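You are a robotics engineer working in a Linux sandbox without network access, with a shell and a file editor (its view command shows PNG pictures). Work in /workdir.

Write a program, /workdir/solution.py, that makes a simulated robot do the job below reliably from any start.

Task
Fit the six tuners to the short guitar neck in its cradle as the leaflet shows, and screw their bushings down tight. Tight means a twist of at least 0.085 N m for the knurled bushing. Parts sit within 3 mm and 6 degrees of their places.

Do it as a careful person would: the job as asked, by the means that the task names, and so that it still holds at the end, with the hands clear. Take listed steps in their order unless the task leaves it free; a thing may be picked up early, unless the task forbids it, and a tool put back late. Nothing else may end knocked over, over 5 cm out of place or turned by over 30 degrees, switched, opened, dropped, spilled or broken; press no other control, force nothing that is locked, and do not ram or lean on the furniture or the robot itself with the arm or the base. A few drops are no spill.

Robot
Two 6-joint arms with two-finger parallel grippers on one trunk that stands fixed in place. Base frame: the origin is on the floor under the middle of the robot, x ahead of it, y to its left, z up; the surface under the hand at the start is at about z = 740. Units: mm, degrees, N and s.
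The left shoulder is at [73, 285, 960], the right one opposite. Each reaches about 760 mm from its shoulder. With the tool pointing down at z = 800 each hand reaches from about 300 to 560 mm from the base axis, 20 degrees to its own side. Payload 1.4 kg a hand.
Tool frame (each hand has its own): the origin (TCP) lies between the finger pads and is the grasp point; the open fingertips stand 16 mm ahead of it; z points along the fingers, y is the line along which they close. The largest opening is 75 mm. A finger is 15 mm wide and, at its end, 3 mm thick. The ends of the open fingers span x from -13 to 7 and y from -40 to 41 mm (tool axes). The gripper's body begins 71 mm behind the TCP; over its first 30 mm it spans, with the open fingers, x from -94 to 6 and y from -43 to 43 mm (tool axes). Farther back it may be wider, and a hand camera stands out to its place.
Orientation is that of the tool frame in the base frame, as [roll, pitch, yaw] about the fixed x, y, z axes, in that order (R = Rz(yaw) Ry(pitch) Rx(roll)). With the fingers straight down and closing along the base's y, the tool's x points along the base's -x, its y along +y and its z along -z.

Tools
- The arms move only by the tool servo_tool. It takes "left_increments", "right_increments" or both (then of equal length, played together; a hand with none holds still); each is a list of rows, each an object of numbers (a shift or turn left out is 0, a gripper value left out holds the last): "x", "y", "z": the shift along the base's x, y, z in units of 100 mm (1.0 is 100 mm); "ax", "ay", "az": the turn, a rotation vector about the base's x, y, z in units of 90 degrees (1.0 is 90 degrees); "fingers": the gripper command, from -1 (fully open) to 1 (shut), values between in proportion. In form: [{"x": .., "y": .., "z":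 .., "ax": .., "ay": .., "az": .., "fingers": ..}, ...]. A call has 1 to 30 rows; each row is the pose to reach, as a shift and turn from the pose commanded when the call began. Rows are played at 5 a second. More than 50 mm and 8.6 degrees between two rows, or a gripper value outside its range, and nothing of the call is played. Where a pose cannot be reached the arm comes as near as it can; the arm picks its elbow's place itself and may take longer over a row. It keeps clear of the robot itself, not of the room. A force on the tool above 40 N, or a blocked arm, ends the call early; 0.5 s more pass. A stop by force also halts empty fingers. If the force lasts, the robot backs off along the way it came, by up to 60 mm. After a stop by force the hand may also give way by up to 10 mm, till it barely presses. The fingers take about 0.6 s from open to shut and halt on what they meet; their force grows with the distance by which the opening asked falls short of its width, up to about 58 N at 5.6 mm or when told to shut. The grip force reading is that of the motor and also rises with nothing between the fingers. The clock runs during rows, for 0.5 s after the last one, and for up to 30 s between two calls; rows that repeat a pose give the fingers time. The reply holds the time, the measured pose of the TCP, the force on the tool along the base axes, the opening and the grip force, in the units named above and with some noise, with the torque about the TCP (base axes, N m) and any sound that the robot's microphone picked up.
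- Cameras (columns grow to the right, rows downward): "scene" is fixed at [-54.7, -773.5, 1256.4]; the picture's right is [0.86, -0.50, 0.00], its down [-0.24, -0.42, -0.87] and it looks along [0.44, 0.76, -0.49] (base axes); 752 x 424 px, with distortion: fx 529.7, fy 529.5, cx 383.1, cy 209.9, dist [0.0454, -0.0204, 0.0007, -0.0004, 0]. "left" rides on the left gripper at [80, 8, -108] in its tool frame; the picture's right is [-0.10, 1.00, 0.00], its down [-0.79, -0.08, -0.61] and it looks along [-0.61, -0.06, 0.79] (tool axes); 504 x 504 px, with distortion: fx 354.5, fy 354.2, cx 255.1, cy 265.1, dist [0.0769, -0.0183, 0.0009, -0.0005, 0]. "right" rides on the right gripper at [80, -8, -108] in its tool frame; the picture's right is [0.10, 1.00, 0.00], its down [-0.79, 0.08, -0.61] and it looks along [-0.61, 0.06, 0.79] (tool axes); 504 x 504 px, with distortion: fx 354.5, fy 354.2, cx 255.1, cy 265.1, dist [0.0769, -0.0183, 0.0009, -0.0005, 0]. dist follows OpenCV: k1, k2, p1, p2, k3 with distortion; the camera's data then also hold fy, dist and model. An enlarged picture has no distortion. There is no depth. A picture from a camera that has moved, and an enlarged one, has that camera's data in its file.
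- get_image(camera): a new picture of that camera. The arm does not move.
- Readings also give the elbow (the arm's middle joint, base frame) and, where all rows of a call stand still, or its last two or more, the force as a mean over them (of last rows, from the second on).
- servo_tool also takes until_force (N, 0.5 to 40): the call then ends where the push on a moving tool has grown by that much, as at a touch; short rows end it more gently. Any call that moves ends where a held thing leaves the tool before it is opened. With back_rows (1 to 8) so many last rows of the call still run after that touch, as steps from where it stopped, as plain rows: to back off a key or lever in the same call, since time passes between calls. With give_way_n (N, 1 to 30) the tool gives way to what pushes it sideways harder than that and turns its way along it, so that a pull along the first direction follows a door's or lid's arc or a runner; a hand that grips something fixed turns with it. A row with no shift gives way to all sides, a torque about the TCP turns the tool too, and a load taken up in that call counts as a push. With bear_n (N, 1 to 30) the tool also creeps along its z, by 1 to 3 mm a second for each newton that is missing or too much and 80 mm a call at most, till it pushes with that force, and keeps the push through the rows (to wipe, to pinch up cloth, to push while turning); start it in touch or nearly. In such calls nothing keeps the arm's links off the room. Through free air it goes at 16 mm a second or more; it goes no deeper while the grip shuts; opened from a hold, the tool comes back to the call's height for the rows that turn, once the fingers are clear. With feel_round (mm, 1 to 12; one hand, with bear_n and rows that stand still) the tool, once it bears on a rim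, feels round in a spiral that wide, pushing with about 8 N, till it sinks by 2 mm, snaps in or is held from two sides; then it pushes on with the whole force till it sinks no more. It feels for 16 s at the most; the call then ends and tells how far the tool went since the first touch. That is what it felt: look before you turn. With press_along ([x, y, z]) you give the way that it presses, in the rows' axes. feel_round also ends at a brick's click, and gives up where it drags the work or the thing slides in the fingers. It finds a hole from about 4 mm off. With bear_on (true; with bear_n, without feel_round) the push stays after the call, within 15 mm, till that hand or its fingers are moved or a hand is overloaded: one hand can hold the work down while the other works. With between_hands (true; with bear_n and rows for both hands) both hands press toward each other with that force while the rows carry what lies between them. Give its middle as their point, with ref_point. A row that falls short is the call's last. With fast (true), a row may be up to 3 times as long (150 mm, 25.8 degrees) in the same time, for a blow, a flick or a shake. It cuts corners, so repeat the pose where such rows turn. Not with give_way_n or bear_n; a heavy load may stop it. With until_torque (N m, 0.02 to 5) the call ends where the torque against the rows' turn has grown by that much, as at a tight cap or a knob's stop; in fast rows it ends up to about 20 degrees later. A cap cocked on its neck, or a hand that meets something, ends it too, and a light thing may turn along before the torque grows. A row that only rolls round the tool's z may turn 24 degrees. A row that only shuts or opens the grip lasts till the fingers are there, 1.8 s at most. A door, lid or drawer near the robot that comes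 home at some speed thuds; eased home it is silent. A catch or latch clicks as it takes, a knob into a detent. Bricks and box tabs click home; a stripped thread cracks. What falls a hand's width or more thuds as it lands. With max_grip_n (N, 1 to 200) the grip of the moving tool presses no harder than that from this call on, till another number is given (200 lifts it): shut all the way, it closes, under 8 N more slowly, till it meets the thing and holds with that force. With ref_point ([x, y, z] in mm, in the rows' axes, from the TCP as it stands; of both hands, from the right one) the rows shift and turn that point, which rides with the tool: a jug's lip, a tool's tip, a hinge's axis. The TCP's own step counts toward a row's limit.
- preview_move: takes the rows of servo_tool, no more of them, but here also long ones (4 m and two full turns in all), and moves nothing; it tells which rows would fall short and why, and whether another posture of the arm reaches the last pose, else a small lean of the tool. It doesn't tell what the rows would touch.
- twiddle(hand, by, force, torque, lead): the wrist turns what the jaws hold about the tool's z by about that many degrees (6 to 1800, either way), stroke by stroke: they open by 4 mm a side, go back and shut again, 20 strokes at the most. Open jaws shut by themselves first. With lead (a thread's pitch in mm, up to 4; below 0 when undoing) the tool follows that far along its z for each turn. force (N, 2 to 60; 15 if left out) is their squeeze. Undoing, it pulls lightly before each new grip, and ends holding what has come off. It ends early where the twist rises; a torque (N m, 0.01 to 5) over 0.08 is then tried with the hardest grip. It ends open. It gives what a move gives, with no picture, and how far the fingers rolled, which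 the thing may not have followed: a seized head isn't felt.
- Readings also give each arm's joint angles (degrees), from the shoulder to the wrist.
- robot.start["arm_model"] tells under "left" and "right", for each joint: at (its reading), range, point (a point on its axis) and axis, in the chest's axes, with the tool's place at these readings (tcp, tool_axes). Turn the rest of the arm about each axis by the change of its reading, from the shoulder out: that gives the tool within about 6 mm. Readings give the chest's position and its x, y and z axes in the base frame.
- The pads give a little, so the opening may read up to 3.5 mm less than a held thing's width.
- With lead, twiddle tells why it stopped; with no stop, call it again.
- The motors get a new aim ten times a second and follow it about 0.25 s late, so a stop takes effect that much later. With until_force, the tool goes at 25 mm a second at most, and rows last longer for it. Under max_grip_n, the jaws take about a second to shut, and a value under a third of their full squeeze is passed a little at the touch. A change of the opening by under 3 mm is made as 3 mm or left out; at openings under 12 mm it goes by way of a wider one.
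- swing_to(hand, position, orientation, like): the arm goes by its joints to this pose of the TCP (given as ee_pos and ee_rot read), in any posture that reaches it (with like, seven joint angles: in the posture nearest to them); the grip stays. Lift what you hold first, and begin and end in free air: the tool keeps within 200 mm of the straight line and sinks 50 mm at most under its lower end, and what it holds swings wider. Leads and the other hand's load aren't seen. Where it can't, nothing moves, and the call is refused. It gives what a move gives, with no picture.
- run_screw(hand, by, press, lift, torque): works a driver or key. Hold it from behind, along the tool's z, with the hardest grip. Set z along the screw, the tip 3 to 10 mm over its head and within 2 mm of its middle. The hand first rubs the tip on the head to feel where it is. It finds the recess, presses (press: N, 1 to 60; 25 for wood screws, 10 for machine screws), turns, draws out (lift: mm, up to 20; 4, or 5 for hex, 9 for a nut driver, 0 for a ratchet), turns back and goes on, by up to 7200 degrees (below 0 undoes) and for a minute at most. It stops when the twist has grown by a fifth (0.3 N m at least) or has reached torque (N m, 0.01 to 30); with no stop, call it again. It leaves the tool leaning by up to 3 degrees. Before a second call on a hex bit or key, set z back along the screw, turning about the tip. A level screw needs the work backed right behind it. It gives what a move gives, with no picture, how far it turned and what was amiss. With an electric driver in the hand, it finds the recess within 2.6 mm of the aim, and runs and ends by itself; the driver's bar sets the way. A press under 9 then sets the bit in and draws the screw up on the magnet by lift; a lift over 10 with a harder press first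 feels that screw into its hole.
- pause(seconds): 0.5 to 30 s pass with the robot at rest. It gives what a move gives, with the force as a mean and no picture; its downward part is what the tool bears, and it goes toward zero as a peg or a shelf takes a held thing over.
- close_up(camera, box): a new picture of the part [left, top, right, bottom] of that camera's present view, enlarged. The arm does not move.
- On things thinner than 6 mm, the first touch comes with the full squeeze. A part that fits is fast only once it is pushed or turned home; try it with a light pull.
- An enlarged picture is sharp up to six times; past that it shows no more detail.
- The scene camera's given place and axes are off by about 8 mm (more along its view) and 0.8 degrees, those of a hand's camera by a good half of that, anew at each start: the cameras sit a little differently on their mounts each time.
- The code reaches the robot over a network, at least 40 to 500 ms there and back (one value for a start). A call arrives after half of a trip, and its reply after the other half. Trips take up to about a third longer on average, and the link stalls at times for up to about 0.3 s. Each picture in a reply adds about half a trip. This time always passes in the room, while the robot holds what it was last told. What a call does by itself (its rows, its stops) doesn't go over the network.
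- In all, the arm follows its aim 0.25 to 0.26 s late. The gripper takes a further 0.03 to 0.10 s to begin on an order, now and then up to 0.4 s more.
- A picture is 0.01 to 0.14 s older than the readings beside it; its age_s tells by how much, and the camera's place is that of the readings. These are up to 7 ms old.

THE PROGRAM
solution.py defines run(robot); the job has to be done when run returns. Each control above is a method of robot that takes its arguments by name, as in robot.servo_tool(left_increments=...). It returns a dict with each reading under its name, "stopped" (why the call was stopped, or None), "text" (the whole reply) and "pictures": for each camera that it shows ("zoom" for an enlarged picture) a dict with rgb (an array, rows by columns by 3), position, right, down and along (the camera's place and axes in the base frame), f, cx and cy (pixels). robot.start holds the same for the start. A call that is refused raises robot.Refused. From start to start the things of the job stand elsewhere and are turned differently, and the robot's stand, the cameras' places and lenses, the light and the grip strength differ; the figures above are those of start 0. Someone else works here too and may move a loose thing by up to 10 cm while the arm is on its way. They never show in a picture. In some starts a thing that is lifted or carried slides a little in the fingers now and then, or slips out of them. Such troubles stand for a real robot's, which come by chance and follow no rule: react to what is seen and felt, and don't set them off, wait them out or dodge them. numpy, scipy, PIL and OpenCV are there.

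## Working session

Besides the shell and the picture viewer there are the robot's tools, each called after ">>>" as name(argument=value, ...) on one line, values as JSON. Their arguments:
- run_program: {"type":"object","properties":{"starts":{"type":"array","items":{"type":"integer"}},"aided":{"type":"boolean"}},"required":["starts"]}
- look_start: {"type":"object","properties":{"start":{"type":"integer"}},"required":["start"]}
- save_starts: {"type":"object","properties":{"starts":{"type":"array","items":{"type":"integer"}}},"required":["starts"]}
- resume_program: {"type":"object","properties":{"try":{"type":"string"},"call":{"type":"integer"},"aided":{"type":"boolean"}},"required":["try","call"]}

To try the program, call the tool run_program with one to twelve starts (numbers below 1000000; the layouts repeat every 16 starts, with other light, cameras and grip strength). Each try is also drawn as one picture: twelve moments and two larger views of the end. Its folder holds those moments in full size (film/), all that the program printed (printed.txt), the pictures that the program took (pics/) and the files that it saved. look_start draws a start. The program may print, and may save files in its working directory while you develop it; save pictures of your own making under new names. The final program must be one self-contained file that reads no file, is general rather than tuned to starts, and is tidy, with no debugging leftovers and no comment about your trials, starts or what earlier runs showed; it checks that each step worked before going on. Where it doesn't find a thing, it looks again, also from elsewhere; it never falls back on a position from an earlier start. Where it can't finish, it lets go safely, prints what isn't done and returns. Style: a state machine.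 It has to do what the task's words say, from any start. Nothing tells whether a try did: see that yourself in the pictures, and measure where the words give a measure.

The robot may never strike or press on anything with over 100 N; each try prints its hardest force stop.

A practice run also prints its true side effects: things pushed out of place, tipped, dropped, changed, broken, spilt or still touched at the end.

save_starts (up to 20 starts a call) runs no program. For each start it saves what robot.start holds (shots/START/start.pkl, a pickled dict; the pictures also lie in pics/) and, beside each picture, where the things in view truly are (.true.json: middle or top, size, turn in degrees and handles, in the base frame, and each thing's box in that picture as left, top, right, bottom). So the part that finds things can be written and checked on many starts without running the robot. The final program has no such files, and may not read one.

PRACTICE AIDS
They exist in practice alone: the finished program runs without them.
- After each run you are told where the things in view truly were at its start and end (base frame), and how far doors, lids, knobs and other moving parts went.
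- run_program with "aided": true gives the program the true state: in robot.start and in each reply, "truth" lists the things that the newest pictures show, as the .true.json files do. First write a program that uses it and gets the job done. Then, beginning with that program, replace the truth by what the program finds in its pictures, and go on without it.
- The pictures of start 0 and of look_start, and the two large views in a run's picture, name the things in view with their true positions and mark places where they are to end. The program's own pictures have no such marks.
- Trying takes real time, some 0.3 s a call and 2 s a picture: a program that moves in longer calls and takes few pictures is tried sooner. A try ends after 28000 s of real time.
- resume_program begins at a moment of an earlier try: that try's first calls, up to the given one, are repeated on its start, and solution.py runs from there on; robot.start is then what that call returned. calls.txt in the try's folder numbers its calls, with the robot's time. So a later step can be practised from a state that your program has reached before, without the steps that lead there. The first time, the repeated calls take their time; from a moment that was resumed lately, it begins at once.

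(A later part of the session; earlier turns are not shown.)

```bash
cd /workdir; cat src/9_job.py | head -330
```

```text
# ---------------------------------------------------------------- the job

class State(Enum):
    """Each state is carried out by the Job's method of the same name, which returns the next one."""
    CALIBRATE = "calibrate"
    SURVEY = "survey"
    DECIDE = "decide"
    SEARCH = "search"
    FETCH = "fetch"
    DRAW_NEAR = "draw_near"
    CARRY = "carry"
    SEAT_TUNER = "seat_tuner"
    LAY_NECK = "lay_neck"
    LIFT_NECK_OFF = "lift_neck_off"
    SET_BUSHING = "set_bushing"
    SCREW = "screw"
    INSPECT = "inspect"
    RECOVER = "recover"
    FINISH = "finish"


# A thing in the fingers; offset is its pose in the tool's frame.
Hold = namedtuple("Hold", "arm thing grip offset")

FIRST_LOOKS = [pose([320, y, 980], hand(yaw, 8)) for y, yaw in ((30, -15), (180, 0), (-60, -30))]
OVERVIEW = [(60, -190), (170, -60), (170, 100), (170, 280)]
TWIST, THREAD = 0.1, 6 * 360
MOST_TROUBLES, MOST_STEPS, MOST_SEARCHES, MOST_FETCHES, MOST_DRAWS = 30, 700, 3, 60, 8


class Job:
    def __init__(self, robot):
        self.robot = robot
        self.arms = self.left, self.right = Arm("left", robot), Arm("right", robot)
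        self.scene = Scene()
        self.out = set(self.arms)
        self.hold = self.route = self.place = self.goal = self.neck_home = None
        self.focus, self.searches, self.eyes = None, 0, []
        self.calibrated = self.neck_seated = self.inspected = False
        self.failed_grasps = ()
        self.troubles = self.fetches = self.draws = 0

    def run(self, state=State.CALIBRATE):
        for _ in range(MOST_STEPS):
            if state is State.FINISH or self.troubles > MOST_TROUBLES:
                break
            try:
                state = getattr(self, state.value)()
            except Exception as trouble:
                print(f"Trouble in {state.name}: {trouble}")
                self.troubles += 1
                state = State.RECOVER
        self.finish()

    # ---- getting about

    def obstacles(self):
        return self.scene.relief(*([self.hold.thing] if self.hold else []))

    def park(self, arm):
        side = np.sign(ARM_BASE[arm.side][1])
        arm.travel(pose([230, 495 * side, 990], hand(45 * side)), self.obstacles())
        self.out.discard(arm)

    def go(self, arm, T, opening=None, beside=None):
        """Brings a tool to a pose, with the other arm parked unless it is to stay beside."""
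        for other in self.out - {arm, beside}:
            self.park(other)
        self.out.add(arm)
        arm.travel(T, self.obstacles(), opening)

    def face(self, point, distance, unlike=()):
        """Brings one of the cameras to where it sees a point; returns its arm, or None if neither can."""
        relief = self.obstacles()
        options = [(arm.vantage(point, distance, relief, unlike), arm) for arm in self.arms]
        (cost, T), arm = min(options, key=lambda option: option[0][0] + 1.5 * (option[1] not in self.out))
        if cost < np.inf:
            self.go(arm, T, OPEN)
            return arm

    # ---- finding out what is where

    def calibrate(self):
        scene = self.scene
        for arm in self.arms:
            arm.errors[:] = 0
            arm.take_charge()
        for T in FIRST_LOOKS:
            self.go(self.left, T, OPEN)
            found = find_cradle(self.left.look(), (15, 15, 15, 6, 6, 6))
            if found.support > 0.4:
                break
        else:
            raise Trouble("the cradle is not to be seen")
        scene.cradle = Thing(CRADLE, flat_on(found.pose, BLOCK_TOP))
        scene.bounds = Thing(UNSURVEYED, scene.cradle.pose)
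        sightings = []
        for arm in self.arms:
            for count, T in enumerate(calibration_tour(arm, scene.cradle.position, self.obstacles(), 12)):
                self.go(arm, T, {1: 45, 2: 16}.get(count, OPEN))
                first = not any(seen.of_cradle and seen.arm is arm for seen in sightings)
                sightings += sight_cradle(arm, scene.cradle, first) + (sight_fingers(arm) if count < 3 else [])
                misfits = calibrate(sightings, scene.cradle) if sightings else []
            if sum(misfit < 8 for misfit, seen in zip(misfits, sightings) if seen.arm is arm) < 9:
                raise Trouble(f"the {arm.side} arm's pictures of the cradle don't agree")
        self.calibrated, self.focus = True, scene.cradle.position + [60, -180, 0]
        return State.SURVEY

    def survey(self):
        scene, views = self.scene, []
        for _ in range(3):
            unlike = [view.eye for view in views]
            for x, y in OVERVIEW:
                arm = self.face(apply(scene.cradle.pose, [x, y, TABLE - BLOCK_TOP]), 400, unlike)
                views += [arm.look()] if arm else []
            scene.find_large_things(views)
            if scene.neck and scene.board and scene.leaflet:
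                break
        if scene.neck is None:
            raise Trouble("the neck is not to be seen")
        if self.neck_home is None:
            self.neck_home = scene.neck.pose
        return State.DECIDE

    def decide(self):
        scene, patient = self.scene, self.fetches < MOST_FETCHES and self.draws < MOST_DRAWS
        if scene.neck is None:
            return State.SURVEY
        if len(scene.fitted(TUNERS)) < len(PLACES) and scene.neck_over_block():
            return State.FINISH if scene.fitted(BUSHINGS) else State.LIFT_NECK_OFF
        if max(scene.missing(TUNERS), scene.missing(BUSHINGS)) > 0 and self.searches < MOST_SEARCHES:
            return State.SEARCH
        if len(scene.fitted(TUNERS)) < len(PLACES):
            return State.FETCH if scene.loose(TUNERS) and patient else State.FINISH
        if not self.neck_seated:
            return State.LAY_NECK if self.inspected else State.INSPECT
        if len(scene.fitted(BUSHINGS)) < len(PLACES) and scene.loose(BUSHINGS) and patient:
            return State.FETCH
        if not all(part.tight for part in scene.fitted(BUSHINGS).values()):
            return State.SCREW
        return State.FINISH if self.inspected else State.INSPECT

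    def look_for(self, point, searches=0):
        """Starts a new search round a point."""
        self.focus, self.searches = point, searches
        self.scene.seen[:], self.scene.dismissed = False, []

    def search(self):
        point = self.scene.unseen(self.focus)
        if point is None:
            self.look_for(self.focus, self.searches + 1)
            return State.DECIDE
        unlike = [eye for eye, aim in self.eyes if length(aim - point) < 100][-2:] if self.searches or self.draws else []
        arm = self.face(point, 320 - 40 * self.searches, unlike)
        if arm:
            keen = self.searches > 0 or self.troubles > 0 and length(point - self.focus) < 150
            self.eyes.append((self.scene.take_stock(arm, keen).eye, point))
        return State.DECIDE

    # ---- taking and carrying

    def fetch(self):
        scene = self.scene
        kind = BUSHINGS if self.neck_seated else TUNERS
        goals = np.array([scene.goal(kind, place) for place in range(len(PLACES)) if place not in scene.fitted(kind)])
        self.route, self.fetches = Route(kind, goals, scene, self.arms, self.failed_grasps), self.fetches + 1
        for parts in filter(None, (scene.urgent(kind), scene.wanted(kind))):
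            choice = self.route.easiest(parts)
            if choice.cost < np.inf:
                break
        else:
            return State.DRAW_NEAR
        part = choice.thing
        for _ in range(3):
            self.approach(choice)
            if not scene.track_large_things(scene.take_stock(choice.arm)):
                self.look_for(part.position)
                return State.SURVEY
            if part not in scene.parts or not scene.sight(part, choice.arm):
                scene.forget(part)
                self.look_for(part.position)
                return State.DECIDE
            earlier, choice = choice, self.route.pick(part, choice)
            if choice.cost == np.inf or choice.cost > earlier.cost + RELAY and part.misjudged < 3:
                part.misjudged += 1
                return State.DECIDE
            same = choice.arm is earlier.arm and choice.grip is earlier.grip
            if same and (strides(gap(earlier.tool, choice.tool)) < (12, 12)).all():
                break
        else:
            self.approach(choice)
        self.take(choice, 75)
        self.failed_grasps = self.route.failed
        return State.CARRY

    def approach(self, choice):
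        """Goes to hover over a grasp, which counts as failed till the part is in the fingers."""
        self.failed_grasps += (choice.tool,)
        self.go(choice.arm, backed(choice.tool, HOVER), choice.grip.opening)

    def draw_near(self):
        """Draws a part that the fingers can't get round over the table, with the flat of one of them."""
        scene = self.scene
        part = min(scene.wanted(self.route.kind), key=lambda part: part.mishaps)
        part.mishaps, self.draws = part.mishaps + 1, self.draws + 1
        cost, _, arm, _, tool = drawing(part, self.arms, scene.relief(part))
        if cost == np.inf:
            scene.forget(part)
            self.look_for(part.position)
            raise Trouble(f"there is no way to take a {part.kind.name}")
        offset = tool[:3, 3] - part.middle
        self.go(arm, raised(tool, HOVER), SHUT.opening)
        if scene.sight(part, arm):
            arm.line(pose(part.middle + offset + 12 * Z, tool[:3, :3]), stride=10, hold=3)
            scene.track(part, arm.look(part.middle, 75), (3, 3, 1, 1, 1, 1))
            tool = pose(part.middle + offset, tool[:3, :3])
            arm.line(drawn(tool, 0), stride=3, hold=2, free=False)
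            arm.line(drawn(tool, DRAW), stride=3, free=False)
            arm.line(raised(drawn(tool, DRAW), HOVER), stride=8)
        scene.forget(part)
        self.look_for(arm.tool()[:3, 3])
        return State.DECIDE

    def take(self, choice, size):
        """From above a thing: goes down with an eye on it, grips and lifts."""
        _, thing, arm, grip_, tool = choice
        grasp = inv(thing.pose) @ tool

        def aim():
            view = arm.look(apply(thing.pose @ grasp, TIP * Z), size)
            if self.scene.track(thing, view, (3, 3, 1, 1, 1, 1)) and upended(thing.shape, thing.pose, view):
                self.scene.sight(thing, arm)
                raise Trouble("the bushing stands the other way up")
            return thing.pose @ grasp

        arm.line(backed(tool, LAST_LOOK), hold=2)
        tool = aim()
        arm.line(backed(tool, 6), stride=8, hold=2)
        arm.creep(tool, gain=0.3, hold=2)
        tool = aim()
        if length(gap(arm.tool(), tool)[:3]) > 1.5 and arm.tool()[2, 3] < tool[2, 3] + 5:
            arm.creep(tool, hold=2)
        if arm.tool()[2, 3] > tool[2, 3] + 3:
            raise Trouble("the fingers met something on their way down")
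        arm.grip(0)
        tolerance, endwise = 2 + grip_.width / 10, abs(grasp[2, 1])
        if not -tolerance - 5 * endwise < arm.width - grip_.width < tolerance:
            raise Trouble(f"the jaws closed on {arm.width:.0f} mm instead of {grip_.width}")
        offset = inv(arm.tool()) @ thing.pose
        centring = (inv(grasp) - offset)[1, 3] * Y
        self.hold = Hold(arm, thing, grip_, shifted(offset, centring / 2))
        arm.load = apply(self.hold.offset, thing.shape.corners)
        arm.line(raised(tool, 10), stride=5, hold=0)
        arm.line(raised(tool, LIFT) if thing is self.scene.neck else raised(backed(tool, HOVER, 0), 10), hold=2)

    def study_hold(self, view, depth=0.3):
        """Measures how the part lies in the fingers; depth is how unsure its distance from the camera is."""
        arm, part, _, offset = self.hold
        part.pose = view.tool @ offset
        view = self.scene.onto(view, part)
        sight = unit(part.middle - view.eye)
        axes = np.transpose([np.cross(view.tool[:3, 1], sight), view.tool[:3, 1], sight])
        found = fit(part.shape, part.pose, [view], (2, 1, depth, 2, 5, 2), (2, 1.5, 1, 0.7, 0.5), axes=axes)
        if found.support < part.kind.proof or length(gap(part.pose, found.pose)[:3]) > 2.5:
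            turns = [about(Y, np.arange(-42, 43, 6)), about(unit(np.cross(offset[:3, 2], Y)), np.arange(-70, 71, 14))]
            centre = pose(TIP * Z / 2)
            turned = best_fit(part.shape, view.tool @ centre @ pose(rotation=np.vstack(turns)) @ inv(centre) @ offset, view, 8)
            found = turned if turned.support > found.support + 0.1 else found
        if found.support < part.kind.proof - 0.15:
            raise Trouble(f"the {part.kind.name} is not to be made out in the fingers")
        part.pose = found.pose @ END_OVER_END if upended(part.shape, found.pose, view) else found.pose
        if part.kind is BUSHINGS:
            part.pose = spin(part.pose, bearing(view.tool[:3, 1] @ part.pose[:3, :3]) - 90)
        self.hold = self.hold._replace(offset=inv(view.tool) @ part.pose)
        arm.load = apply(self.hold.offset, part.shape.corners)

    def carry(self):
        arm, part, _, offset = self.hold
        part.pose = arm.tool() @ offset
        self.study_hold(arm.look(part.middle, 70), 3)
        T = self.route.destination(self.hold)
        fitting = T[2, 3] > BLOCK_TOP - POCKET_DEPTH
        self.go(arm, raised(T, 35 if fitting else HOVER) @ inv(self.hold.offset))
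        if fitting:
            self.place, self.goal = self.scene.place_at(T[:3, 3]), T
            return State.SET_BUSHING if part.kind is BUSHINGS else State.SEAT_TUNER
        part.pose = arm.tool() @ self.hold.offset
        self.study_hold(arm.look(part.middle, 70))
        self.lay_down(T)
        if not self.scene.sight(part, arm):
            self.scene.forget(part)
            self.look_for(part.position)
        return State.DECIDE

    def lay_down(self, T):
        arm, tool = self.hold.arm, T @ inv(self.hold.offset)
        arm.line(raised(tool, 8), stride=12)
        arm.creep(raised(tool, -0.5), hold=2)
        self.let_go()

    def let_go(self):
        """Opens the fingers and draws them clear."""
        arm, thing, grip_, offset = self.hold
        tool = arm.tool()
        thing.pose, self.hold, arm.load = tool @ offset, None, np.zeros((0, 3))
        arm.grip(grip_.opening)
        arm.line(backed(tool, 12), stride=6, hold=0)
        arm.line(backed(tool, 45), hold=2)

    # ---- fitting

    def enter(self, find_mouth, overtravel):
        """Brings the held part into an opening; returns its pose at the opening's mouth.

        find_mouth gives that pose from a view, and the view's size; where the part lands on the rim,
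        the touch tells how far it is from the camera, and the next try goes a little to one side."""
        arm, part, _, planned = self.hold
        felt = planned

        def aim():
            self.hold, part.pose = self.hold._replace(offset=felt), arm.tool() @ felt
            view = arm.look((part.middle + self.goal[:3, 3]) / 2, 125 if part.kind is TUNERS else 100)
            self.study_hold(view)
            if (strides(gap(planned, self.hold.offset)) > (5, 8)).any():
                raise Trouble(f"the {part.kind.name} has slid in the fingers")
            return find_mouth(view), view.eye

        mouth, eye = aim()
        arm.line(raised(mouth, 13) @ inv(self.hold.offset), hold=2)
        for aside in (0, 0, 0, 0.7, -0.7, 0, 1.3, -1.3, 0, 0.7, -0.7, 2, -2):
```

```bash
cd /workdir; cat src/9_job.py | tail -n +331
```

```text
            mouth, eye = aim()
            arm.line(raised(mouth, 5) @ inv(self.hold.offset), stride=4, hold=2)
            mouth, eye = aim()
            mouth = shifted(mouth, aside * unit((mouth[:3, 3] - eye) * [1, 1, 0]))
            arm.creep(raised(mouth, 2) @ inv(self.hold.offset))
            unloaded = arm.force[2]
            if all(self.sink(mouth, depth, unloaded) for depth in overtravel):
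                return mouth
            mouth, eye = aim()
            sight = unit(part.position - eye)
            correction = np.clip((mouth[2, 3] - part.position[2]) / sight[2], -1.5, 1.5) * sight
            felt = shifted(felt, correction @ arm.tool()[:3, :3])
            arm.line(raised(mouth, 13) @ inv(self.hold.offset), stride=8)
        raise Trouble(f"the {part.kind.name} won't go into its place")

    def sink(self, mouth, depth, unloaded):
        """Lowers the held part to a depth under the mouth; tells whether it went there freely."""
        arm, tool = self.hold.arm, raised(mouth, -depth) @ inv(self.hold.offset)
        arm.creep(tool, hold=2)
        return (arm.tool()[2, 3] - tool[2, 3]) / 2 + (arm.force[2] - unloaded) / 8 < 1.7

    def seat_tuner(self):
        scene, (arm, part, _, _) = self.scene, self.hold
        pocket = scene.pocket(self.place)
        mouth = self.enter(lambda view: scene.local(scene.cradle, view) @ raised(pocket, POCKET_DEPTH), [4.5])
        depth = min(POCKET_DEPTH, apply(inv(self.hold.offset), TIP * Z)[2])
        arm.creep(shifted(mouth, -0.8 * mouth[:3, 0] - depth * Z) @ inv(self.hold.offset), gain=0)
        self.let_go()
        part.place, self.inspected = self.place, False
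        if not scene.check_tuner(part, arm.look(part.middle, 130)):
            part.mishaps += 1
            self.look_for(part.position)
        return State.DECIDE

    def set_bushing(self):
        scene, (arm, part, _, _) = self.scene, self.hold
        self.enter(lambda view: pose(scene.post_top(self.place, view), self.goal[:3, :3]), [3.5, 7.5])
        self.let_go()
        part.place, part.mishaps, self.inspected = self.place, 0, False
        if scene.check_bushing(part, arm.look(part.middle, 100)) is None:
            self.look_for(part.position)
        return State.DECIDE

    def take_neck(self, goal, beside=None):
        scene, arm = self.scene, self.left
        for _ in range(3):
            choice = neck_choice(arm, scene, goal)
            if choice.cost == np.inf:
                raise Trouble("there is no way to take the neck")
            self.go(arm, backed(choice.tool, HOVER + 10), choice.grip.opening, beside)
            grasp = inv(scene.neck.pose) @ choice.tool
            if not scene.track_fretboard(arm.look()):
                scene.neck = None
                raise Trouble("the neck is no longer where it was")
            if length(gap(choice.tool, scene.neck.pose @ grasp)[:3]) < 6:
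                return self.take(choice._replace(tool=scene.neck.pose @ grasp), 200)
        raise Trouble("the neck keeps shifting")

    def lay_neck(self):
        """The left hand lowers the neck over the posts, led by the right hand's camera."""
        scene, arm, watcher = self.scene, self.left, self.right
        seat = scene.cradle.pose @ NECK_SEAT
        reserved = [Thing(NECK, raised(T, LIFT)) for T in (scene.neck.pose, seat)] + [Thing(NECK_HAND, seat)]
        cost, T = watcher.vantage(seat[:3, 3], 200, Relief([scene.bounds, *scene.things(scene.trunk), *reserved]))
        if cost == np.inf:
            raise Trouble("the right camera can't watch the posts")
        self.go(watcher, T, OPEN)
        if not scene.neck_over_block():
            seat = scene.local(scene.cradle, watcher.look(scene.cradle.position, 190)) @ seat
        self.inspected = False
        self.take_neck(seat, watcher)
        arm.line(raised(seat, 60) @ inv(self.hold.offset), stride=15, hold=0)
        arm.line(raised(seat, 45) @ inv(self.hold.offset), stride=8, hold=3)

        def miss(height, gain):
            scene.neck.pose = arm.tool() @ self.hold.offset
            view = watcher.look(apply(scene.neck.pose, [0, 30, 0]), 250)
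            if not scene.track_neck(view):
                raise Trouble("the neck is not to be seen over the block")
            step = gap(arm.tool() @ self.hold.offset, scene.neck.pose)
            self.hold = self.hold._replace(offset=inv(arm.tool()) @ nudged(arm.tool() @ self.hold.offset, gain * step))
            return gap(scene.neck.pose, raised(seat, height))

        for _ in range(5):
            for height, tolerance in ((38, 3), (32, 1.2)):
                for count in range(6):
                    error = miss(height, 0.6 if count else 1)
                    if length(error[:2]) < tolerance and abs(error[2]) < 2 and length(error[3:]) < 0.6:
                        break
                    arm.creep(raised(seat, height) @ inv(self.hold.offset), hold=2)
            arm.creep(raised(seat, 21) @ inv(self.hold.offset), hold=2)
            if miss(21, 0)[2] > -4.5:
                break
            arm.line(raised(seat, 42) @ inv(self.hold.offset), stride=6, hold=2)
        else:
            raise Trouble("the neck won't go over the posts")
        for height in (10, 3, -1.5):
            arm.creep(raised(seat, height) @ inv(self.hold.offset), hold=2)
            miss(height, 0)
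        self.let_go()
        scene.neck.pose, self.neck_seated = seat, True
        return State.INSPECT

    def lift_neck_off(self):
        self.take_neck(self.neck_home)
        self.neck_seated = self.inspected = False
        self.left.line(raised(self.neck_home, LIFT) @ inv(self.hold.offset), stride=15)
        self.lay_down(self.neck_home)
        return State.INSPECT

    def screw(self):
        scene = self.scene
        part = min((part for part in scene.fitted(BUSHINGS).values() if not part.tight), key=lambda part: part.mishaps)
        earlier_tries, part.mishaps, self.inspected = part.mishaps, part.mishaps + 1, False
        foot = apply(scene.neck.pose, PLACES[part.place] + 3.5 * Z)
        arm, tools = strokes(self.arms, foot, scene.relief(part))
        cut = min(5 * earlier_tries, (len(tools) - SHORTEST_STROKE) // 2)
        middle, tools = tools[len(tools) // 2], tools[cut:len(tools) - cut]
        self.go(arm, raised(middle, 45), BUSHINGS.grips[0].opening)
        arm.line(raised(middle, 20), hold=2)
        if scene.check_bushing(part, arm.look(part.middle, 100)) is None:
            self.look_for(foot)
            raise Trouble("a bushing is no longer on its post")
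        error = (part.position - foot) * [1, 1, 0]
        arm.line(shifted(middle, error), stride=8)
        self.tighten(part, arm, arm.joints(shifted(tools, error)))
        arm.line(raised(arm.tool(), 12), stride=6, hold=0)
        arm.line(raised(arm.tool(), 20), hold=2)
        height = scene.check_bushing(part, arm.look(part.middle, 100))
        part.tight = height is not None and (height < 4 or part.turned > 0.85 * THREAD)
        if not part.tight:
            raise Trouble("a bushing did not come all the way down")
        return State.DECIDE

    def tighten(self, part, arm, path):
        """Turns a bushing stroke by stroke, slower toward the end, till it has also resisted two fresh, slow tries."""
        grip_, resisted = BUSHINGS.grips[0], 0

        def reached():
            return np.abs(path[:, 5] - arm.q[5]).argmin()

        for _ in range(int(1.5 * THREAD / STROKE_STEP / len(path)) + 12):
            start = min(reached(), len(path) - 7) if resisted else 0
            arm.follow([*path[reached():start:-4], path[start]], fast=True)
            arm.grip(0)
            if abs(arm.width - grip_.width) > 2.5:
                raise Trouble("the jaws missed the bushing's head")
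            if resisted:
                free = arm.follow(np.linspace(path[start], path[start + 6], 16)[1:], free=False, until_torque=1.2 * TWIST)
            elif part.turned + STROKE_STEP * len(path) < 0.92 * THREAD:
                free = arm.follow(path[:0:-4][::-1], free=False, until_torque=TWIST, fast=True)
            else:
                free = arm.follow(path[1:], free=False, until_torque=TWIST)
            part.turned += STROKE_STEP * (reached() - start)
            resisted = 0 if free else resisted + 1
            arm.grip(grip_.opening)
            if resisted > 2:
                return
        raise Trouble("a bushing turns on and on without drawing tight")

    # ---- checking and clearing up

    def inspect(self):
        """Looks over cradle, neck and fitted parts, and believes only what it sees."""
        scene, eyes = self.scene, []
        for distance, size in ((210, 220), (260, 300), (330, 500)):
            arm = self.face(scene.cradle.position + 20 * Z, distance, eyes)
            if arm:
                view = arm.look(scene.cradle.position + 15 * Z, size)
                eyes.append(view.eye)
                if scene.track_cradle(view):
                    break
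        else:
            scene.neck = None
            raise Trouble("the cradle or the neck on it is not to be made out")
        bushings, laid = scene.fitted(BUSHINGS), self.neck_seated
        self.neck_seated = scene.neck_is_seated()
        if laid and not self.neck_seated:
            raise Trouble("the neck does not lie in its seat")
        for tuner in scene.fitted(TUNERS).values():
            if not bushings and not scene.check_tuner(tuner, view):
                self.look_for(tuner.position)
        for bushing in bushings.values():
            if not bushing.tight and scene.check_bushing(bushing, view) is None:
                self.look_for(bushing.position)
        self.inspected = True
        return State.DECIDE

    def recover(self):
        """Gives a part that is still held a second chance; else empties the hands and takes a fresh look."""
        if self.holding() and isinstance(self.hold.thing, Part) and self.hold.thing.mishaps < 2:
            self.hold.thing.mishaps += 1
            self.rise(self.hold.arm)
            return State.CARRY
        self.empty_hands()
        if not self.calibrated:
            return State.CALIBRATE
        return State.INSPECT if self.scene.neck else State.SURVEY

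    def holding(self):
        return self.hold is not None and self.hold.arm.width > 0.4 * self.hold.grip.width

    def rise(self, arm):
        tool = arm.tool()
        tools = [backed(tool, height, 0) for height in np.arange(5, np.clip(BLOCK_TOP + 100 - tool[2, 3], 0, 70), 5)]
        arm.line(([tool] + [T for T in tools if arm.margin(T) > -2])[-1], stride=8, hold=2)

    def empty_hands(self):
        if self.hold:
            arm, thing = self.hold.arm, self.hold.thing
            try:
                if self.holding():
                    self.put_away()
            except Trouble as trouble:
                print(f"Letting go where the hand is: {trouble}")
                self.set_down()
            self.hold, arm.load = None, np.zeros((0, 3))
            self.scene.forget(thing)
            self.look_for(arm.tool()[:3, 3])
        for arm in self.out:
            if arm.width < 50:
                arm.grip(arm.width + 12)
            self.rise(arm)

    def put_away(self):
        """Lays what is held on a free part of the table."""
        arm, thing, grip_, offset = self.hold
        self.rise(arm)
        if thing is self.scene.neck:
            arm.line(raised(self.neck_home, LIFT + 10) @ inv(offset), stride=15)
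            return self.lay_down(self.neck_home)
        rotation = arm.tool()[:3, :3]
        height = 1.5 - (arm.body() @ rotation[2]).min()
        tools = pose(clearings(self.scene, [arm])[:, None] + height * Z, about(Z, np.arange(0, 360, 15)) @ rotation)
        cost, tool = cheapest(arm, raised(tools, 3), np.zeros(tools.shape[:2]), grip_, self.obstacles())
        if cost == np.inf:
            raise Trouble("there is no free place within reach")
        self.go(arm, raised(tool, HOVER))
        self.lay_down(raised(tool, -3) @ offset)

    def set_down(self):
        """Lowers the hand till it touches, and opens it."""
        arm, tool = self.hold.arm, self.hold.arm.tool()
        try:
            arm.line(raised(tool, TABLE - apply(tool, arm.body())[:, 2].min()), stride=5, until_force=7)
        except Trouble as trouble:
            print(f"Touched down: {trouble}")
        self.let_go()

    def finish(self):
        try:
            self.empty_hands()
            for arm in list(self.out):
                self.park(arm)
        except (Trouble, self.robot.Refused) as trouble:
            print(f"The hands could not be parked: {trouble}")
        bushings = self.scene.fitted(BUSHINGS).values()
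        left_over = {"tuners not in their pockets": len(PLACES) - len(self.scene.fitted(TUNERS)),
                     "neck not in its seat": int(not self.neck_seated),
                     "bushings not screwed tight": len(PLACES) - sum(part.tight for part in bushings)}
        undone = [f"{count} {what}" for what, count in left_over.items() if count]
        print("Not done: " + ", ".join(undone) if undone else "All six tuners are fitted and their bushings are tight.")


def run(robot):
    Job(robot).run()
```

```bash
cd /workdir; cat src/5_motion.py src/4b_kinds.py
```

```text
# ---------------------------------------------------------------- moving and looking

ROW = np.array([47.0, 8.3])
CLUTTER = TABLE + 45
SIGHT = unit(np.array([0, -0.3, 1]))
WRIST_BALL = 44 * unit(grid(1, 1, (X, Y, Z)))


def strides(steps):
    """The sizes of shifts and turns."""
    return np.stack([length(steps[..., :3]), length(steps[..., 3:])], -1)


def between(side, waypoints, stride):
    """Joint angles from the first waypoint through the others, in steps no longer than the stride.

    The steps get shorter as the elbow straightens, where the arm is slow to settle and feels its own friction most."""
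    path = []
    for a, b in zip(waypoints, waypoints[1:]):
        fine = np.linspace(a, b, 17)
        tools = forward(side, fine)
        effort = np.c_[strides(gap(tools[:-1], tools[1:])) / stride, np.abs(np.diff(700 / np.maximum(fine[:, 2], 15)))]
        done = np.r_[0, np.cumsum(effort.max(1) + 1e-9)]
        shares = np.interp(np.linspace(0, done[-1], int(done[-1]) + 2)[1:], done, np.linspace(0, 1, 17))
        path.extend(a + np.outer(shares, b - a))


class Arm(ArmModel):
    """An arm's controls, in terms of where its tool really is."""

    def __init__(self, side, robot):
        super().__init__(side, robot.start)
        self.robot = robot
        self.lens = robot.start["pictures"][side]
        self.aim, self.lag = self.q.copy(), FRICTION_LAG.copy()
        self.goal = self.tool()
        self.load = np.zeros((0, 3))

    def call(self, control, **arguments):
        reply = getattr(self.robot, control)(**arguments)
        self.note(reply)
        return reply

    def play(self, aims, opening=None, **options):
        """Sends joint aims as rows; tells whether the arm got through them without reaching a torque asked for."""
        aims = np.clip(aims, JOINT_LOW - [0, 0, 2, 0, 0, 0] + 0.3, JOINT_HIGH - 0.3)
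        aims = between(self.side, [self.aim, *aims], ROW * (2.9 if options.get("fast") else 1))
        for first in range(0, len(aims), 30):
            chunk = aims[first:first + 30]
            steps = gap(forward(self.side, self.aim), forward(self.side, chunk)) / np.repeat([100, 90], 3)
            fingers = {} if opening is None else {"fingers": 1 - 2 * opening / OPEN}
            rows = [dict(zip(("x", "y", "z", "ax", "ay", "az"), step), **fingers) for step in steps.tolist()]
            reply = self.call("servo_tool", **{self.side + "_increments": rows}, **options)
            if reply["stopped"] or "out of reach" in reply["text"]:
                self.aim, self.goal = self.q.copy(), self.tool()
                if "until_torque" in options and reply["stopped"]:
                    return False
                raise Trouble(f"the {self.side} arm was stopped: {reply['stopped'] or 'out of reach'}")
            self.aim = chunk[-1]
        return True

    def follow(self, path, hold=1, free=True, **options):
        """Runs through joint angles, leading each joint by what its friction holds it back."""
        heading, aims = np.zeros(6), []
        for q, step in zip(path, np.diff(self.real(np.array([self.q, *path])), axis=0)):
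            heading = np.clip(heading + step / 0.4, -1, 1)
            aims.append(q + (self.lag + BACKLASH) * heading)
        if not self.play(aims + aims[-1:] * hold, **options):
            return False
        self.goal = self.tool_at(path[-1])
        if free:
            surprise = np.clip(self.aim - self.q - self.lag * heading, -1.5, 1.5)
            self.lag = np.clip(self.lag + 0.1 * surprise * heading, 0.5 * FRICTION_LAG, 2 * FRICTION_LAG)
            self.aim = self.aim - 0.3 * surprise
        return True

    def straight(self, start, end, stride):
        step = gap(start, end)
        count = int((strides(step) / (stride, 5)).max()) + 1
        poses = nudged(start, np.outer(np.arange(1, count + 1) / count, step))
        if self.margin(poses).min() < -4.5:
            raise Trouble(f"a place is out of the {self.side} arm's reach")
        return self.joints(poses)

    def line(self, T, stride=20, **options):
        self.follow(self.straight(self.tool_at(self.q), T, stride), **options)

    def creep(self, T, gain=0.6, stride=3, hold=1, **options):
        """Goes on from the last goal to T, making up for a share of what that goal was missed by."""
        lead = self.aim - self.joints(nudged(self.goal, gain * gap(self.goal, self.tool())))
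        aims = list(self.straight(self.goal, T, stride) + lead)
        self.goal = T
        self.play(aims + aims[-1:] * hold, **options)

    def grip(self, opening, **options):
        self.play([self.aim] * 2, opening, **options)

    def body(self, *openings):
        return np.vstack([hand_skin(*[round(width) for width in openings or [self.width]]), self.load])

    def room(self, relief, tools, body, margin):
        """For each tool pose, how far hand and wrist stay above everything."""
        origins, axes, _ = chain(self.side, inverse(self.side, tools))
        joints = np.stack([origins[:, 3], origins[:, 4], origins[:, 4] - 65 * axes[:, 4]], 1)[:, :, None] + WRIST_BALL
        wrist = (joints[..., 2] - relief.under(joints, margin)).min((1, 2))
        apart = length(tools[:, :2, 3] - ARM_BASE[self.side][:2] * [1, -1]) - 240
        return np.min([relief.room(tools, body, margin), wrist, apart, self.leeway(tools, body) - margin], axis=0)

    def leeway(self, tools, body):
        """How far the hand stays from the trunk, really and by the readings that the robot's own guard goes by."""
        leeway, near = np.full(len(tools), np.inf), tools[:, 0, 3] < 360
        if near.any():
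            points = apply(np.stack([tools[near], forward(self.side, self.joints(tools[near]))]), body)
            depth, close = np.full(points.shape[:-1], -60.0), points[..., 0] < 220
            depth[close] = TRUNK.depth(points[close])
            leeway[near] = -depth.max((0, 2)) - 4
        return leeway

    def roomy(self, relief, tools, body):
        """For each tool pose, whether the arm may pass through it at speed, when it strays from its path."""
        return np.minimum(self.room(relief, tools, body[::5], 25), apply(tools, body[::5])[..., 2].min(1) - CLUTTER) > 15

    def exits(self, tool, relief, body):
        """Ways from a tool pose to where it is roomy, as joint angles: straight, but for joints at their limits."""
        start, outward = self.joints(tool), (tool[:3, 3] - ARM_BASE[self.side]) * [1, 1, 0]
        limits = np.minimum(JOINT_LOW + 2, start), np.maximum(JOINT_HIGH - 2, start)
        rise, share = combinations([0, 20, 45, 80, 120, 170, 230], [0, 0.15, 0.4, 1])
        for shift in np.outer(rise, Z) + np.outer(share, unit(outward) * (350 - length(outward))):
            steps = np.linspace(0, 1, int(np.ceil(length(shift) / 25)) + 1)
            way = np.clip(self.joints(shifted(tool, np.outer(steps, shift))), *limits)
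            if self.roomy(relief, self.tool_at(way[-1:]), body)[0] and np.abs(np.diff(way, axis=0)).max(initial=0) < 15:
                room = self.room(relief, self.tool_at(way), body[::2], 5)
                if room.min() >= min(room[0], 10):
                    yield way

    def travel(self, T, relief, opening=None):
        """Goes to T: slowly out of close quarters and into them, and quickly in between."""
        openings = self.width, opening or self.width
        exits = [list(self.exits(end, relief, self.body(width))) for end, width in zip((self.tool_at(self.q), T), openings)]
        for out, back in sorted(product(*exits), key=lambda ways: len(ways[0]) + len(ways[1])):
            corners = out[-1], back[-1]
            if self.roomy(relief, self.tool_at(between(self.side, corners, (20, 6))), self.body(*openings)).all():
                if len(out) > 1:
                    self.follow(out[1:], hold=0)
                path = [*between(self.side, corners, (60, 13)), back[-1], *back[::-1]]
                self.follow(path, 5 if path[-1][2] < 45 else 1 + (len(back) > 1), opening=opening, fast=True)
                return
        raise Trouble(f"there is no clear way for the {self.side} arm")

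    def take_charge(self):
        """Makes the commanded pose a known one."""
        T = forward(self.side, self.q)
        self.call("swing_to", hand=self.side, position=T[:3, 3].tolist(),
                  orientation=Rotation.from_matrix(T[:3, :3]).as_euler("xyz", degrees=True).tolist())
        self.aim = inverse(self.side, T)

    def eyes(self, tools):
        return apply(tools, self.mount()[:3, 3])

    def viewpoints(self, point, rotations, distances):
        """Tool poses from which the camera sees a point just clear of the fingertips."""
        spots = apply(self.mount(), np.outer(distances, SIGHT))
        return pose(point - np.einsum("nij,nj->ni", rotations, spots), rotations)

    def vantage(self, point, distance, relief, unlike=()):
        """The cost and tool pose of the best view of a point, from other directions than the given eyes."""
        yaw, lean, stretch = combinations(range(-180, 180, 15), range(-30, 46, 15), (0.8, 1, 1.25, 1.55))
        tools = self.viewpoints(point, hand(yaw, lean), distance * stretch)
        eyes = self.eyes(tools)
        cost = ((angle(eyes - point, Z) - 15) / 20) ** 2 + 12 * np.log(stretch) ** 2 + self.journey(tools)
        for eye in unlike:
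            cost += np.maximum(45 - angle(eyes - point, eye - point), 0) / 5
        cost[(self.margin(tools) < 3) | relief.hides(point, eyes, 10)] = np.inf
        best = np.argsort(cost)[:150]
        cost = np.where(self.room(relief, tools[best], self.body(OPEN), 10) > 15, cost[best], np.inf)
        return cost.min(), tools[best[cost.argmin()]]

    def journey(self, tools):
        """Roughly how long it takes to get to each tool pose, in units of two seconds."""
        q = self.joints(tools)
        straightening = np.abs(70 / np.maximum(q[..., 2], 15) - 70 / self.q[2])
        return np.maximum(np.abs((q - self.q) / [90, 90, 90, 120, 120, 160]).max(-1), straightening)

    def look(self, point=None, size=None):
        """A picture of everything in view, or an enlarged one of the given size round a point."""
        side = self.lens["rgb"].shape[1]
        middle, half = np.full(2, side / 2), side / 2
        if point is not None:
            c = apply(inv(self.tool() @ self.mount()), point)
            flat = c[:2] / c[2]
            half = np.clip(self.lens["f"] * size / c[2] / 2, side / 12, side / 2)
            middle = self.lens["f"] * flat * (1 + self.lens["dist"][0] * flat @ flat) + [self.lens["cx"], self.lens["cy"]]
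        corner, width = np.clip(np.rint(middle - half), 0, side - round(2 * half)), round(2 * half)
        reply = self.robot.close_up(camera=self.side, box=[int(v) for v in (*corner, *(corner + width))])
        picture = reply["pictures"]["zoom"]
        self.note_pose(camera_pose(picture) @ inv(self.given_mount))
        return View(picture, self)


# ---------------------------------------------------------------- calibration

Sighting = namedtuple("Sighting", "arm q slack seen weight of_cradle")


def sighting(view, found, of_cradle):
    """Where a view shows the cradle or the hand's own fingers, as seen from its camera."""
    floor = np.repeat([0.25, 0.06] if of_cradle else [0.1, 0.1], 3)
    spread = inv(found.certainty + 1e-4 * np.eye(6)) + np.diag(floor ** 2)
    return Sighting(view.arm, view.q, view.slack, inv(view.camera) @ found.pose, np.linalg.cholesky(inv(spread)).T, of_cradle)


def calibrate(sightings, cradle):
    """Sets the arms' errors and the cradle's place so that the sightings agree; gives each one's misfit."""
    arms = list(dict.fromkeys(s.arm for s in sightings))
    groups = [[np.array(column) for column in list(zip(*[s for s in sightings if s.arm is arm]))[1:]] for arm in arms]
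    start = cradle.pose

    def misfits(x):
        cradle.pose, misses = nudged(start, np.r_[x[:2], 0, 0, 0, x[2]]), []
        for arm, errors, (q, slack, seen, weight, of_cradle) in zip(arms, x[3:].reshape(len(arms), -1), groups):
            arm.errors = errors * ERROR_SPREAD
            tools = arm.tool_at(q, slack)
            miss = gap(tools @ arm.mount() @ seen, np.where(of_cradle[:, None, None], cradle.pose, tools))
            misses.append(np.einsum("nij,nj->ni", weight, miss))
        at_home = [gap(arm.tool_at(HOME), forward(arm.side, HOME)) * [0.5, 0.5, 0.2, 0, 0, 0] for arm in arms]
        return np.vstack(misses + at_home)

    x = np.concatenate([np.zeros(3), *[arm.errors / ERROR_SPREAD for arm in arms]])
    prior = np.diag(np.where(np.arange(len(x)) < 3, 1e-4, 1))
    for tolerance in (1e3, 8, 4):
        miss = misfits(x)
        slopes = np.array([(misfits(x + step) - miss).ravel() / 1e-3 for step in 1e-3 * np.eye(len(x))])
        trusted = slopes * np.repeat(1 / (1 + (length(miss) / tolerance) ** 2), 6)
        x = x - np.linalg.solve(trusted @ slopes.T + prior, trusted @ miss.ravel() + prior @ x)
    return length(misfits(x))[:len(sightings)]


def calibration_tour(arm, point, relief, count):
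    """Tool poses that look at a point with joint angles as unlike as can be, the plainest one first."""
    yaw, lean, roll, distance = combinations(range(-150, 151, 15), (-25, -10, 5, 20, 35), (-25, 0, 25), (170, 220, 300))
    tools = arm.viewpoints(point, hand(yaw, lean, roll), distance)
    eyes = arm.eyes(tools)
    slant = angle(eyes - point, Z)
    tools = tools[(arm.margin(tools) > 10) & (arm.joints(tools)[:, 2] > 48) & (slant > 15) & (slant < 55) & (eyes[:, 0] > 150)]
    tools = tools[arm.room(relief, tools, arm.body(OPEN), 10) > 25]
    q = arm.joints(tools)
    traits = q / [15, 15, 20, 25, 20, 60]
    tour = [np.argmin(np.abs(q[:, 4:]).sum(1) + length(tools[:, :3, 3] - point - 200 * Z))]
    while len(tour) < count:
        tour.append(length(traits[:, None] - traits[tour]).min(1).argmax())
    for k in range(1, count):
        tour[k:] = sorted(tour[k:], key=lambda i: length(traits[i] - traits[tour[k - 1]]))
    return tools[tour]


# A family of grasps: tool poses in the part's frame, by direction and by seat, and their costs; the poses with the
# shallowest seats; the leans with which the part can be fitted; the width that the jaws read on it
# and the opening with which they come and go.
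Grip = namedtuple("Grip", "tools costs shallow fitting width opening")

# A kind of part: the point by which it is spotted and how far that may overhang what it lies on, the edge support that
# proves it, the ways in which it may lie, its grips, the turns (with costs) that leave it much the same to the fingers,
# and (rest, tilt, cost) for laying it down.
Kind = namedtuple("Kind", "name shape anchor overhang proof rests grips likenesses laydowns")


def grip(centre, width, opening, yaws, leans, seats, rolls=(0,), fitting=()):
    """Grasps round a centre; a seat is how far the fingertips reach past it, how far they lie aside of it, and a cost."""
    yaw, lean, roll = combinations(yaws, leans, rolls)
    depth, aside, cost = np.transpose(seats)
    tools = pose(centre, hand(yaw, lean, roll))[:, None] @ pose(np.c_[aside, 0 * aside, depth - TIP])
    return Grip(tools, np.abs(roll)[:, None] / 5 + cost, tools[:, depth == depth.min()], fitting, width, opening)


def head_grip():
    """Grasps on a bushing's head; they cost the more, the nearer its flank comes to the edges of the pads."""
    seats = [(depth, aside, abs(aside) / 5) for depth in (0.5, 2, 3.5, 5.5) for aside in (0, 2.5, -2.5)]
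    grasps = grip(HEAD, 13, 25, (0,), range(-180, 180, 5), seats, fitting=range(-15, 11))
    x, _, z = np.moveaxis(apply(inv(grasps.tools), HEAD + np.outer((0, 3, -3), Z)), -1, 0)
    bite = np.min([TIP - z, 5.2 - x, 6.8 + x], axis=0)
    insecurity = np.where(bite.max(-1) < 1.5, np.inf, 24 / (bite[..., 0] + bite.max(-1) + 1) - 2)
    return grasps._replace(costs=grasps.costs + insecurity)


def rests(*tips, yaws=range(0, 360, 10)):
    return np.vstack([about(Z, yaws) @ turn(tip) for tip in tips])


TUNERS = Kind(
    "tuner", TUNER, BUTTON, 30, 0.58, [rests(0 * X), rests(90 * X, -90 * X), rests(-90 * Y, 135 * Y)],
    [grip((2, 0, 9), 17, 28, (0, 180), range(-180, 180, 5), [(2, 0, 0), (0.5, 0, 0.75)], fitting=range(-25, 26)),
     grip((0, 0, 28), 5, 18, range(0, 360, 30), range(-90, 91, 5), [(4, 0, 1.5), (2.5, 0, 2.5)])],
    (np.eye(3)[None], np.zeros(1)),
    [(0 * X, 0 * X, 0), (0 * X, 20 * Y, 4), (0 * X, 40 * Y, 8), (0 * X, 20 * X, 6), (0 * X, -20 * X, 6),
     (90 * X, 0 * X, 2), (-90 * X, 0 * X, 2)])

SPINS = range(0, 360, 15)
ASKEW = np.array([0, 10, -10, 20, -20, 35, -35, 50, -50, 70, -70, 90, -90])
BUSHINGS = Kind(
    "bushing", BUSHING, HEAD, 8, 0.75, [rests(0 * X, 180 * X, yaws=[0]), rests(90 * X, 59 * X, yaws=SPINS)], [head_grip()],
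    (rests(*np.outer(ASKEW, X), yaws=SPINS), np.interp(abs(ASKEW), (0, 20, 35, 50, 90), (0, 7, 34, 36, 30)).repeat(len(SPINS))),
    [(rest * Y, tip * Y, cost) for rest, tip, cost in (
        (0, 0, 0), (0, 8, 2), (0, -8, 2), (0, 16, 6), (0, -16, 6), (90, 0, 0), (90, 15, 1), (-90, 0, 0), (-90, -15, 1),
        (180, 0, 0))])

SHUT = grip(0 * Z, 0, 1, (0,), (0,), [(0, 0, 0)])
NECK_GRIP = grip((0, NECK_MIDDLE + 10, -3), 47, 66, (-90, 90), (-10, 0, 10),
                 [(depth, aside, (5 - depth) / 2 + abs(aside) / 6) for depth in (5, 0, -4) for aside in (0, -25, 25)],
                 range(-35, 36, 5))
```

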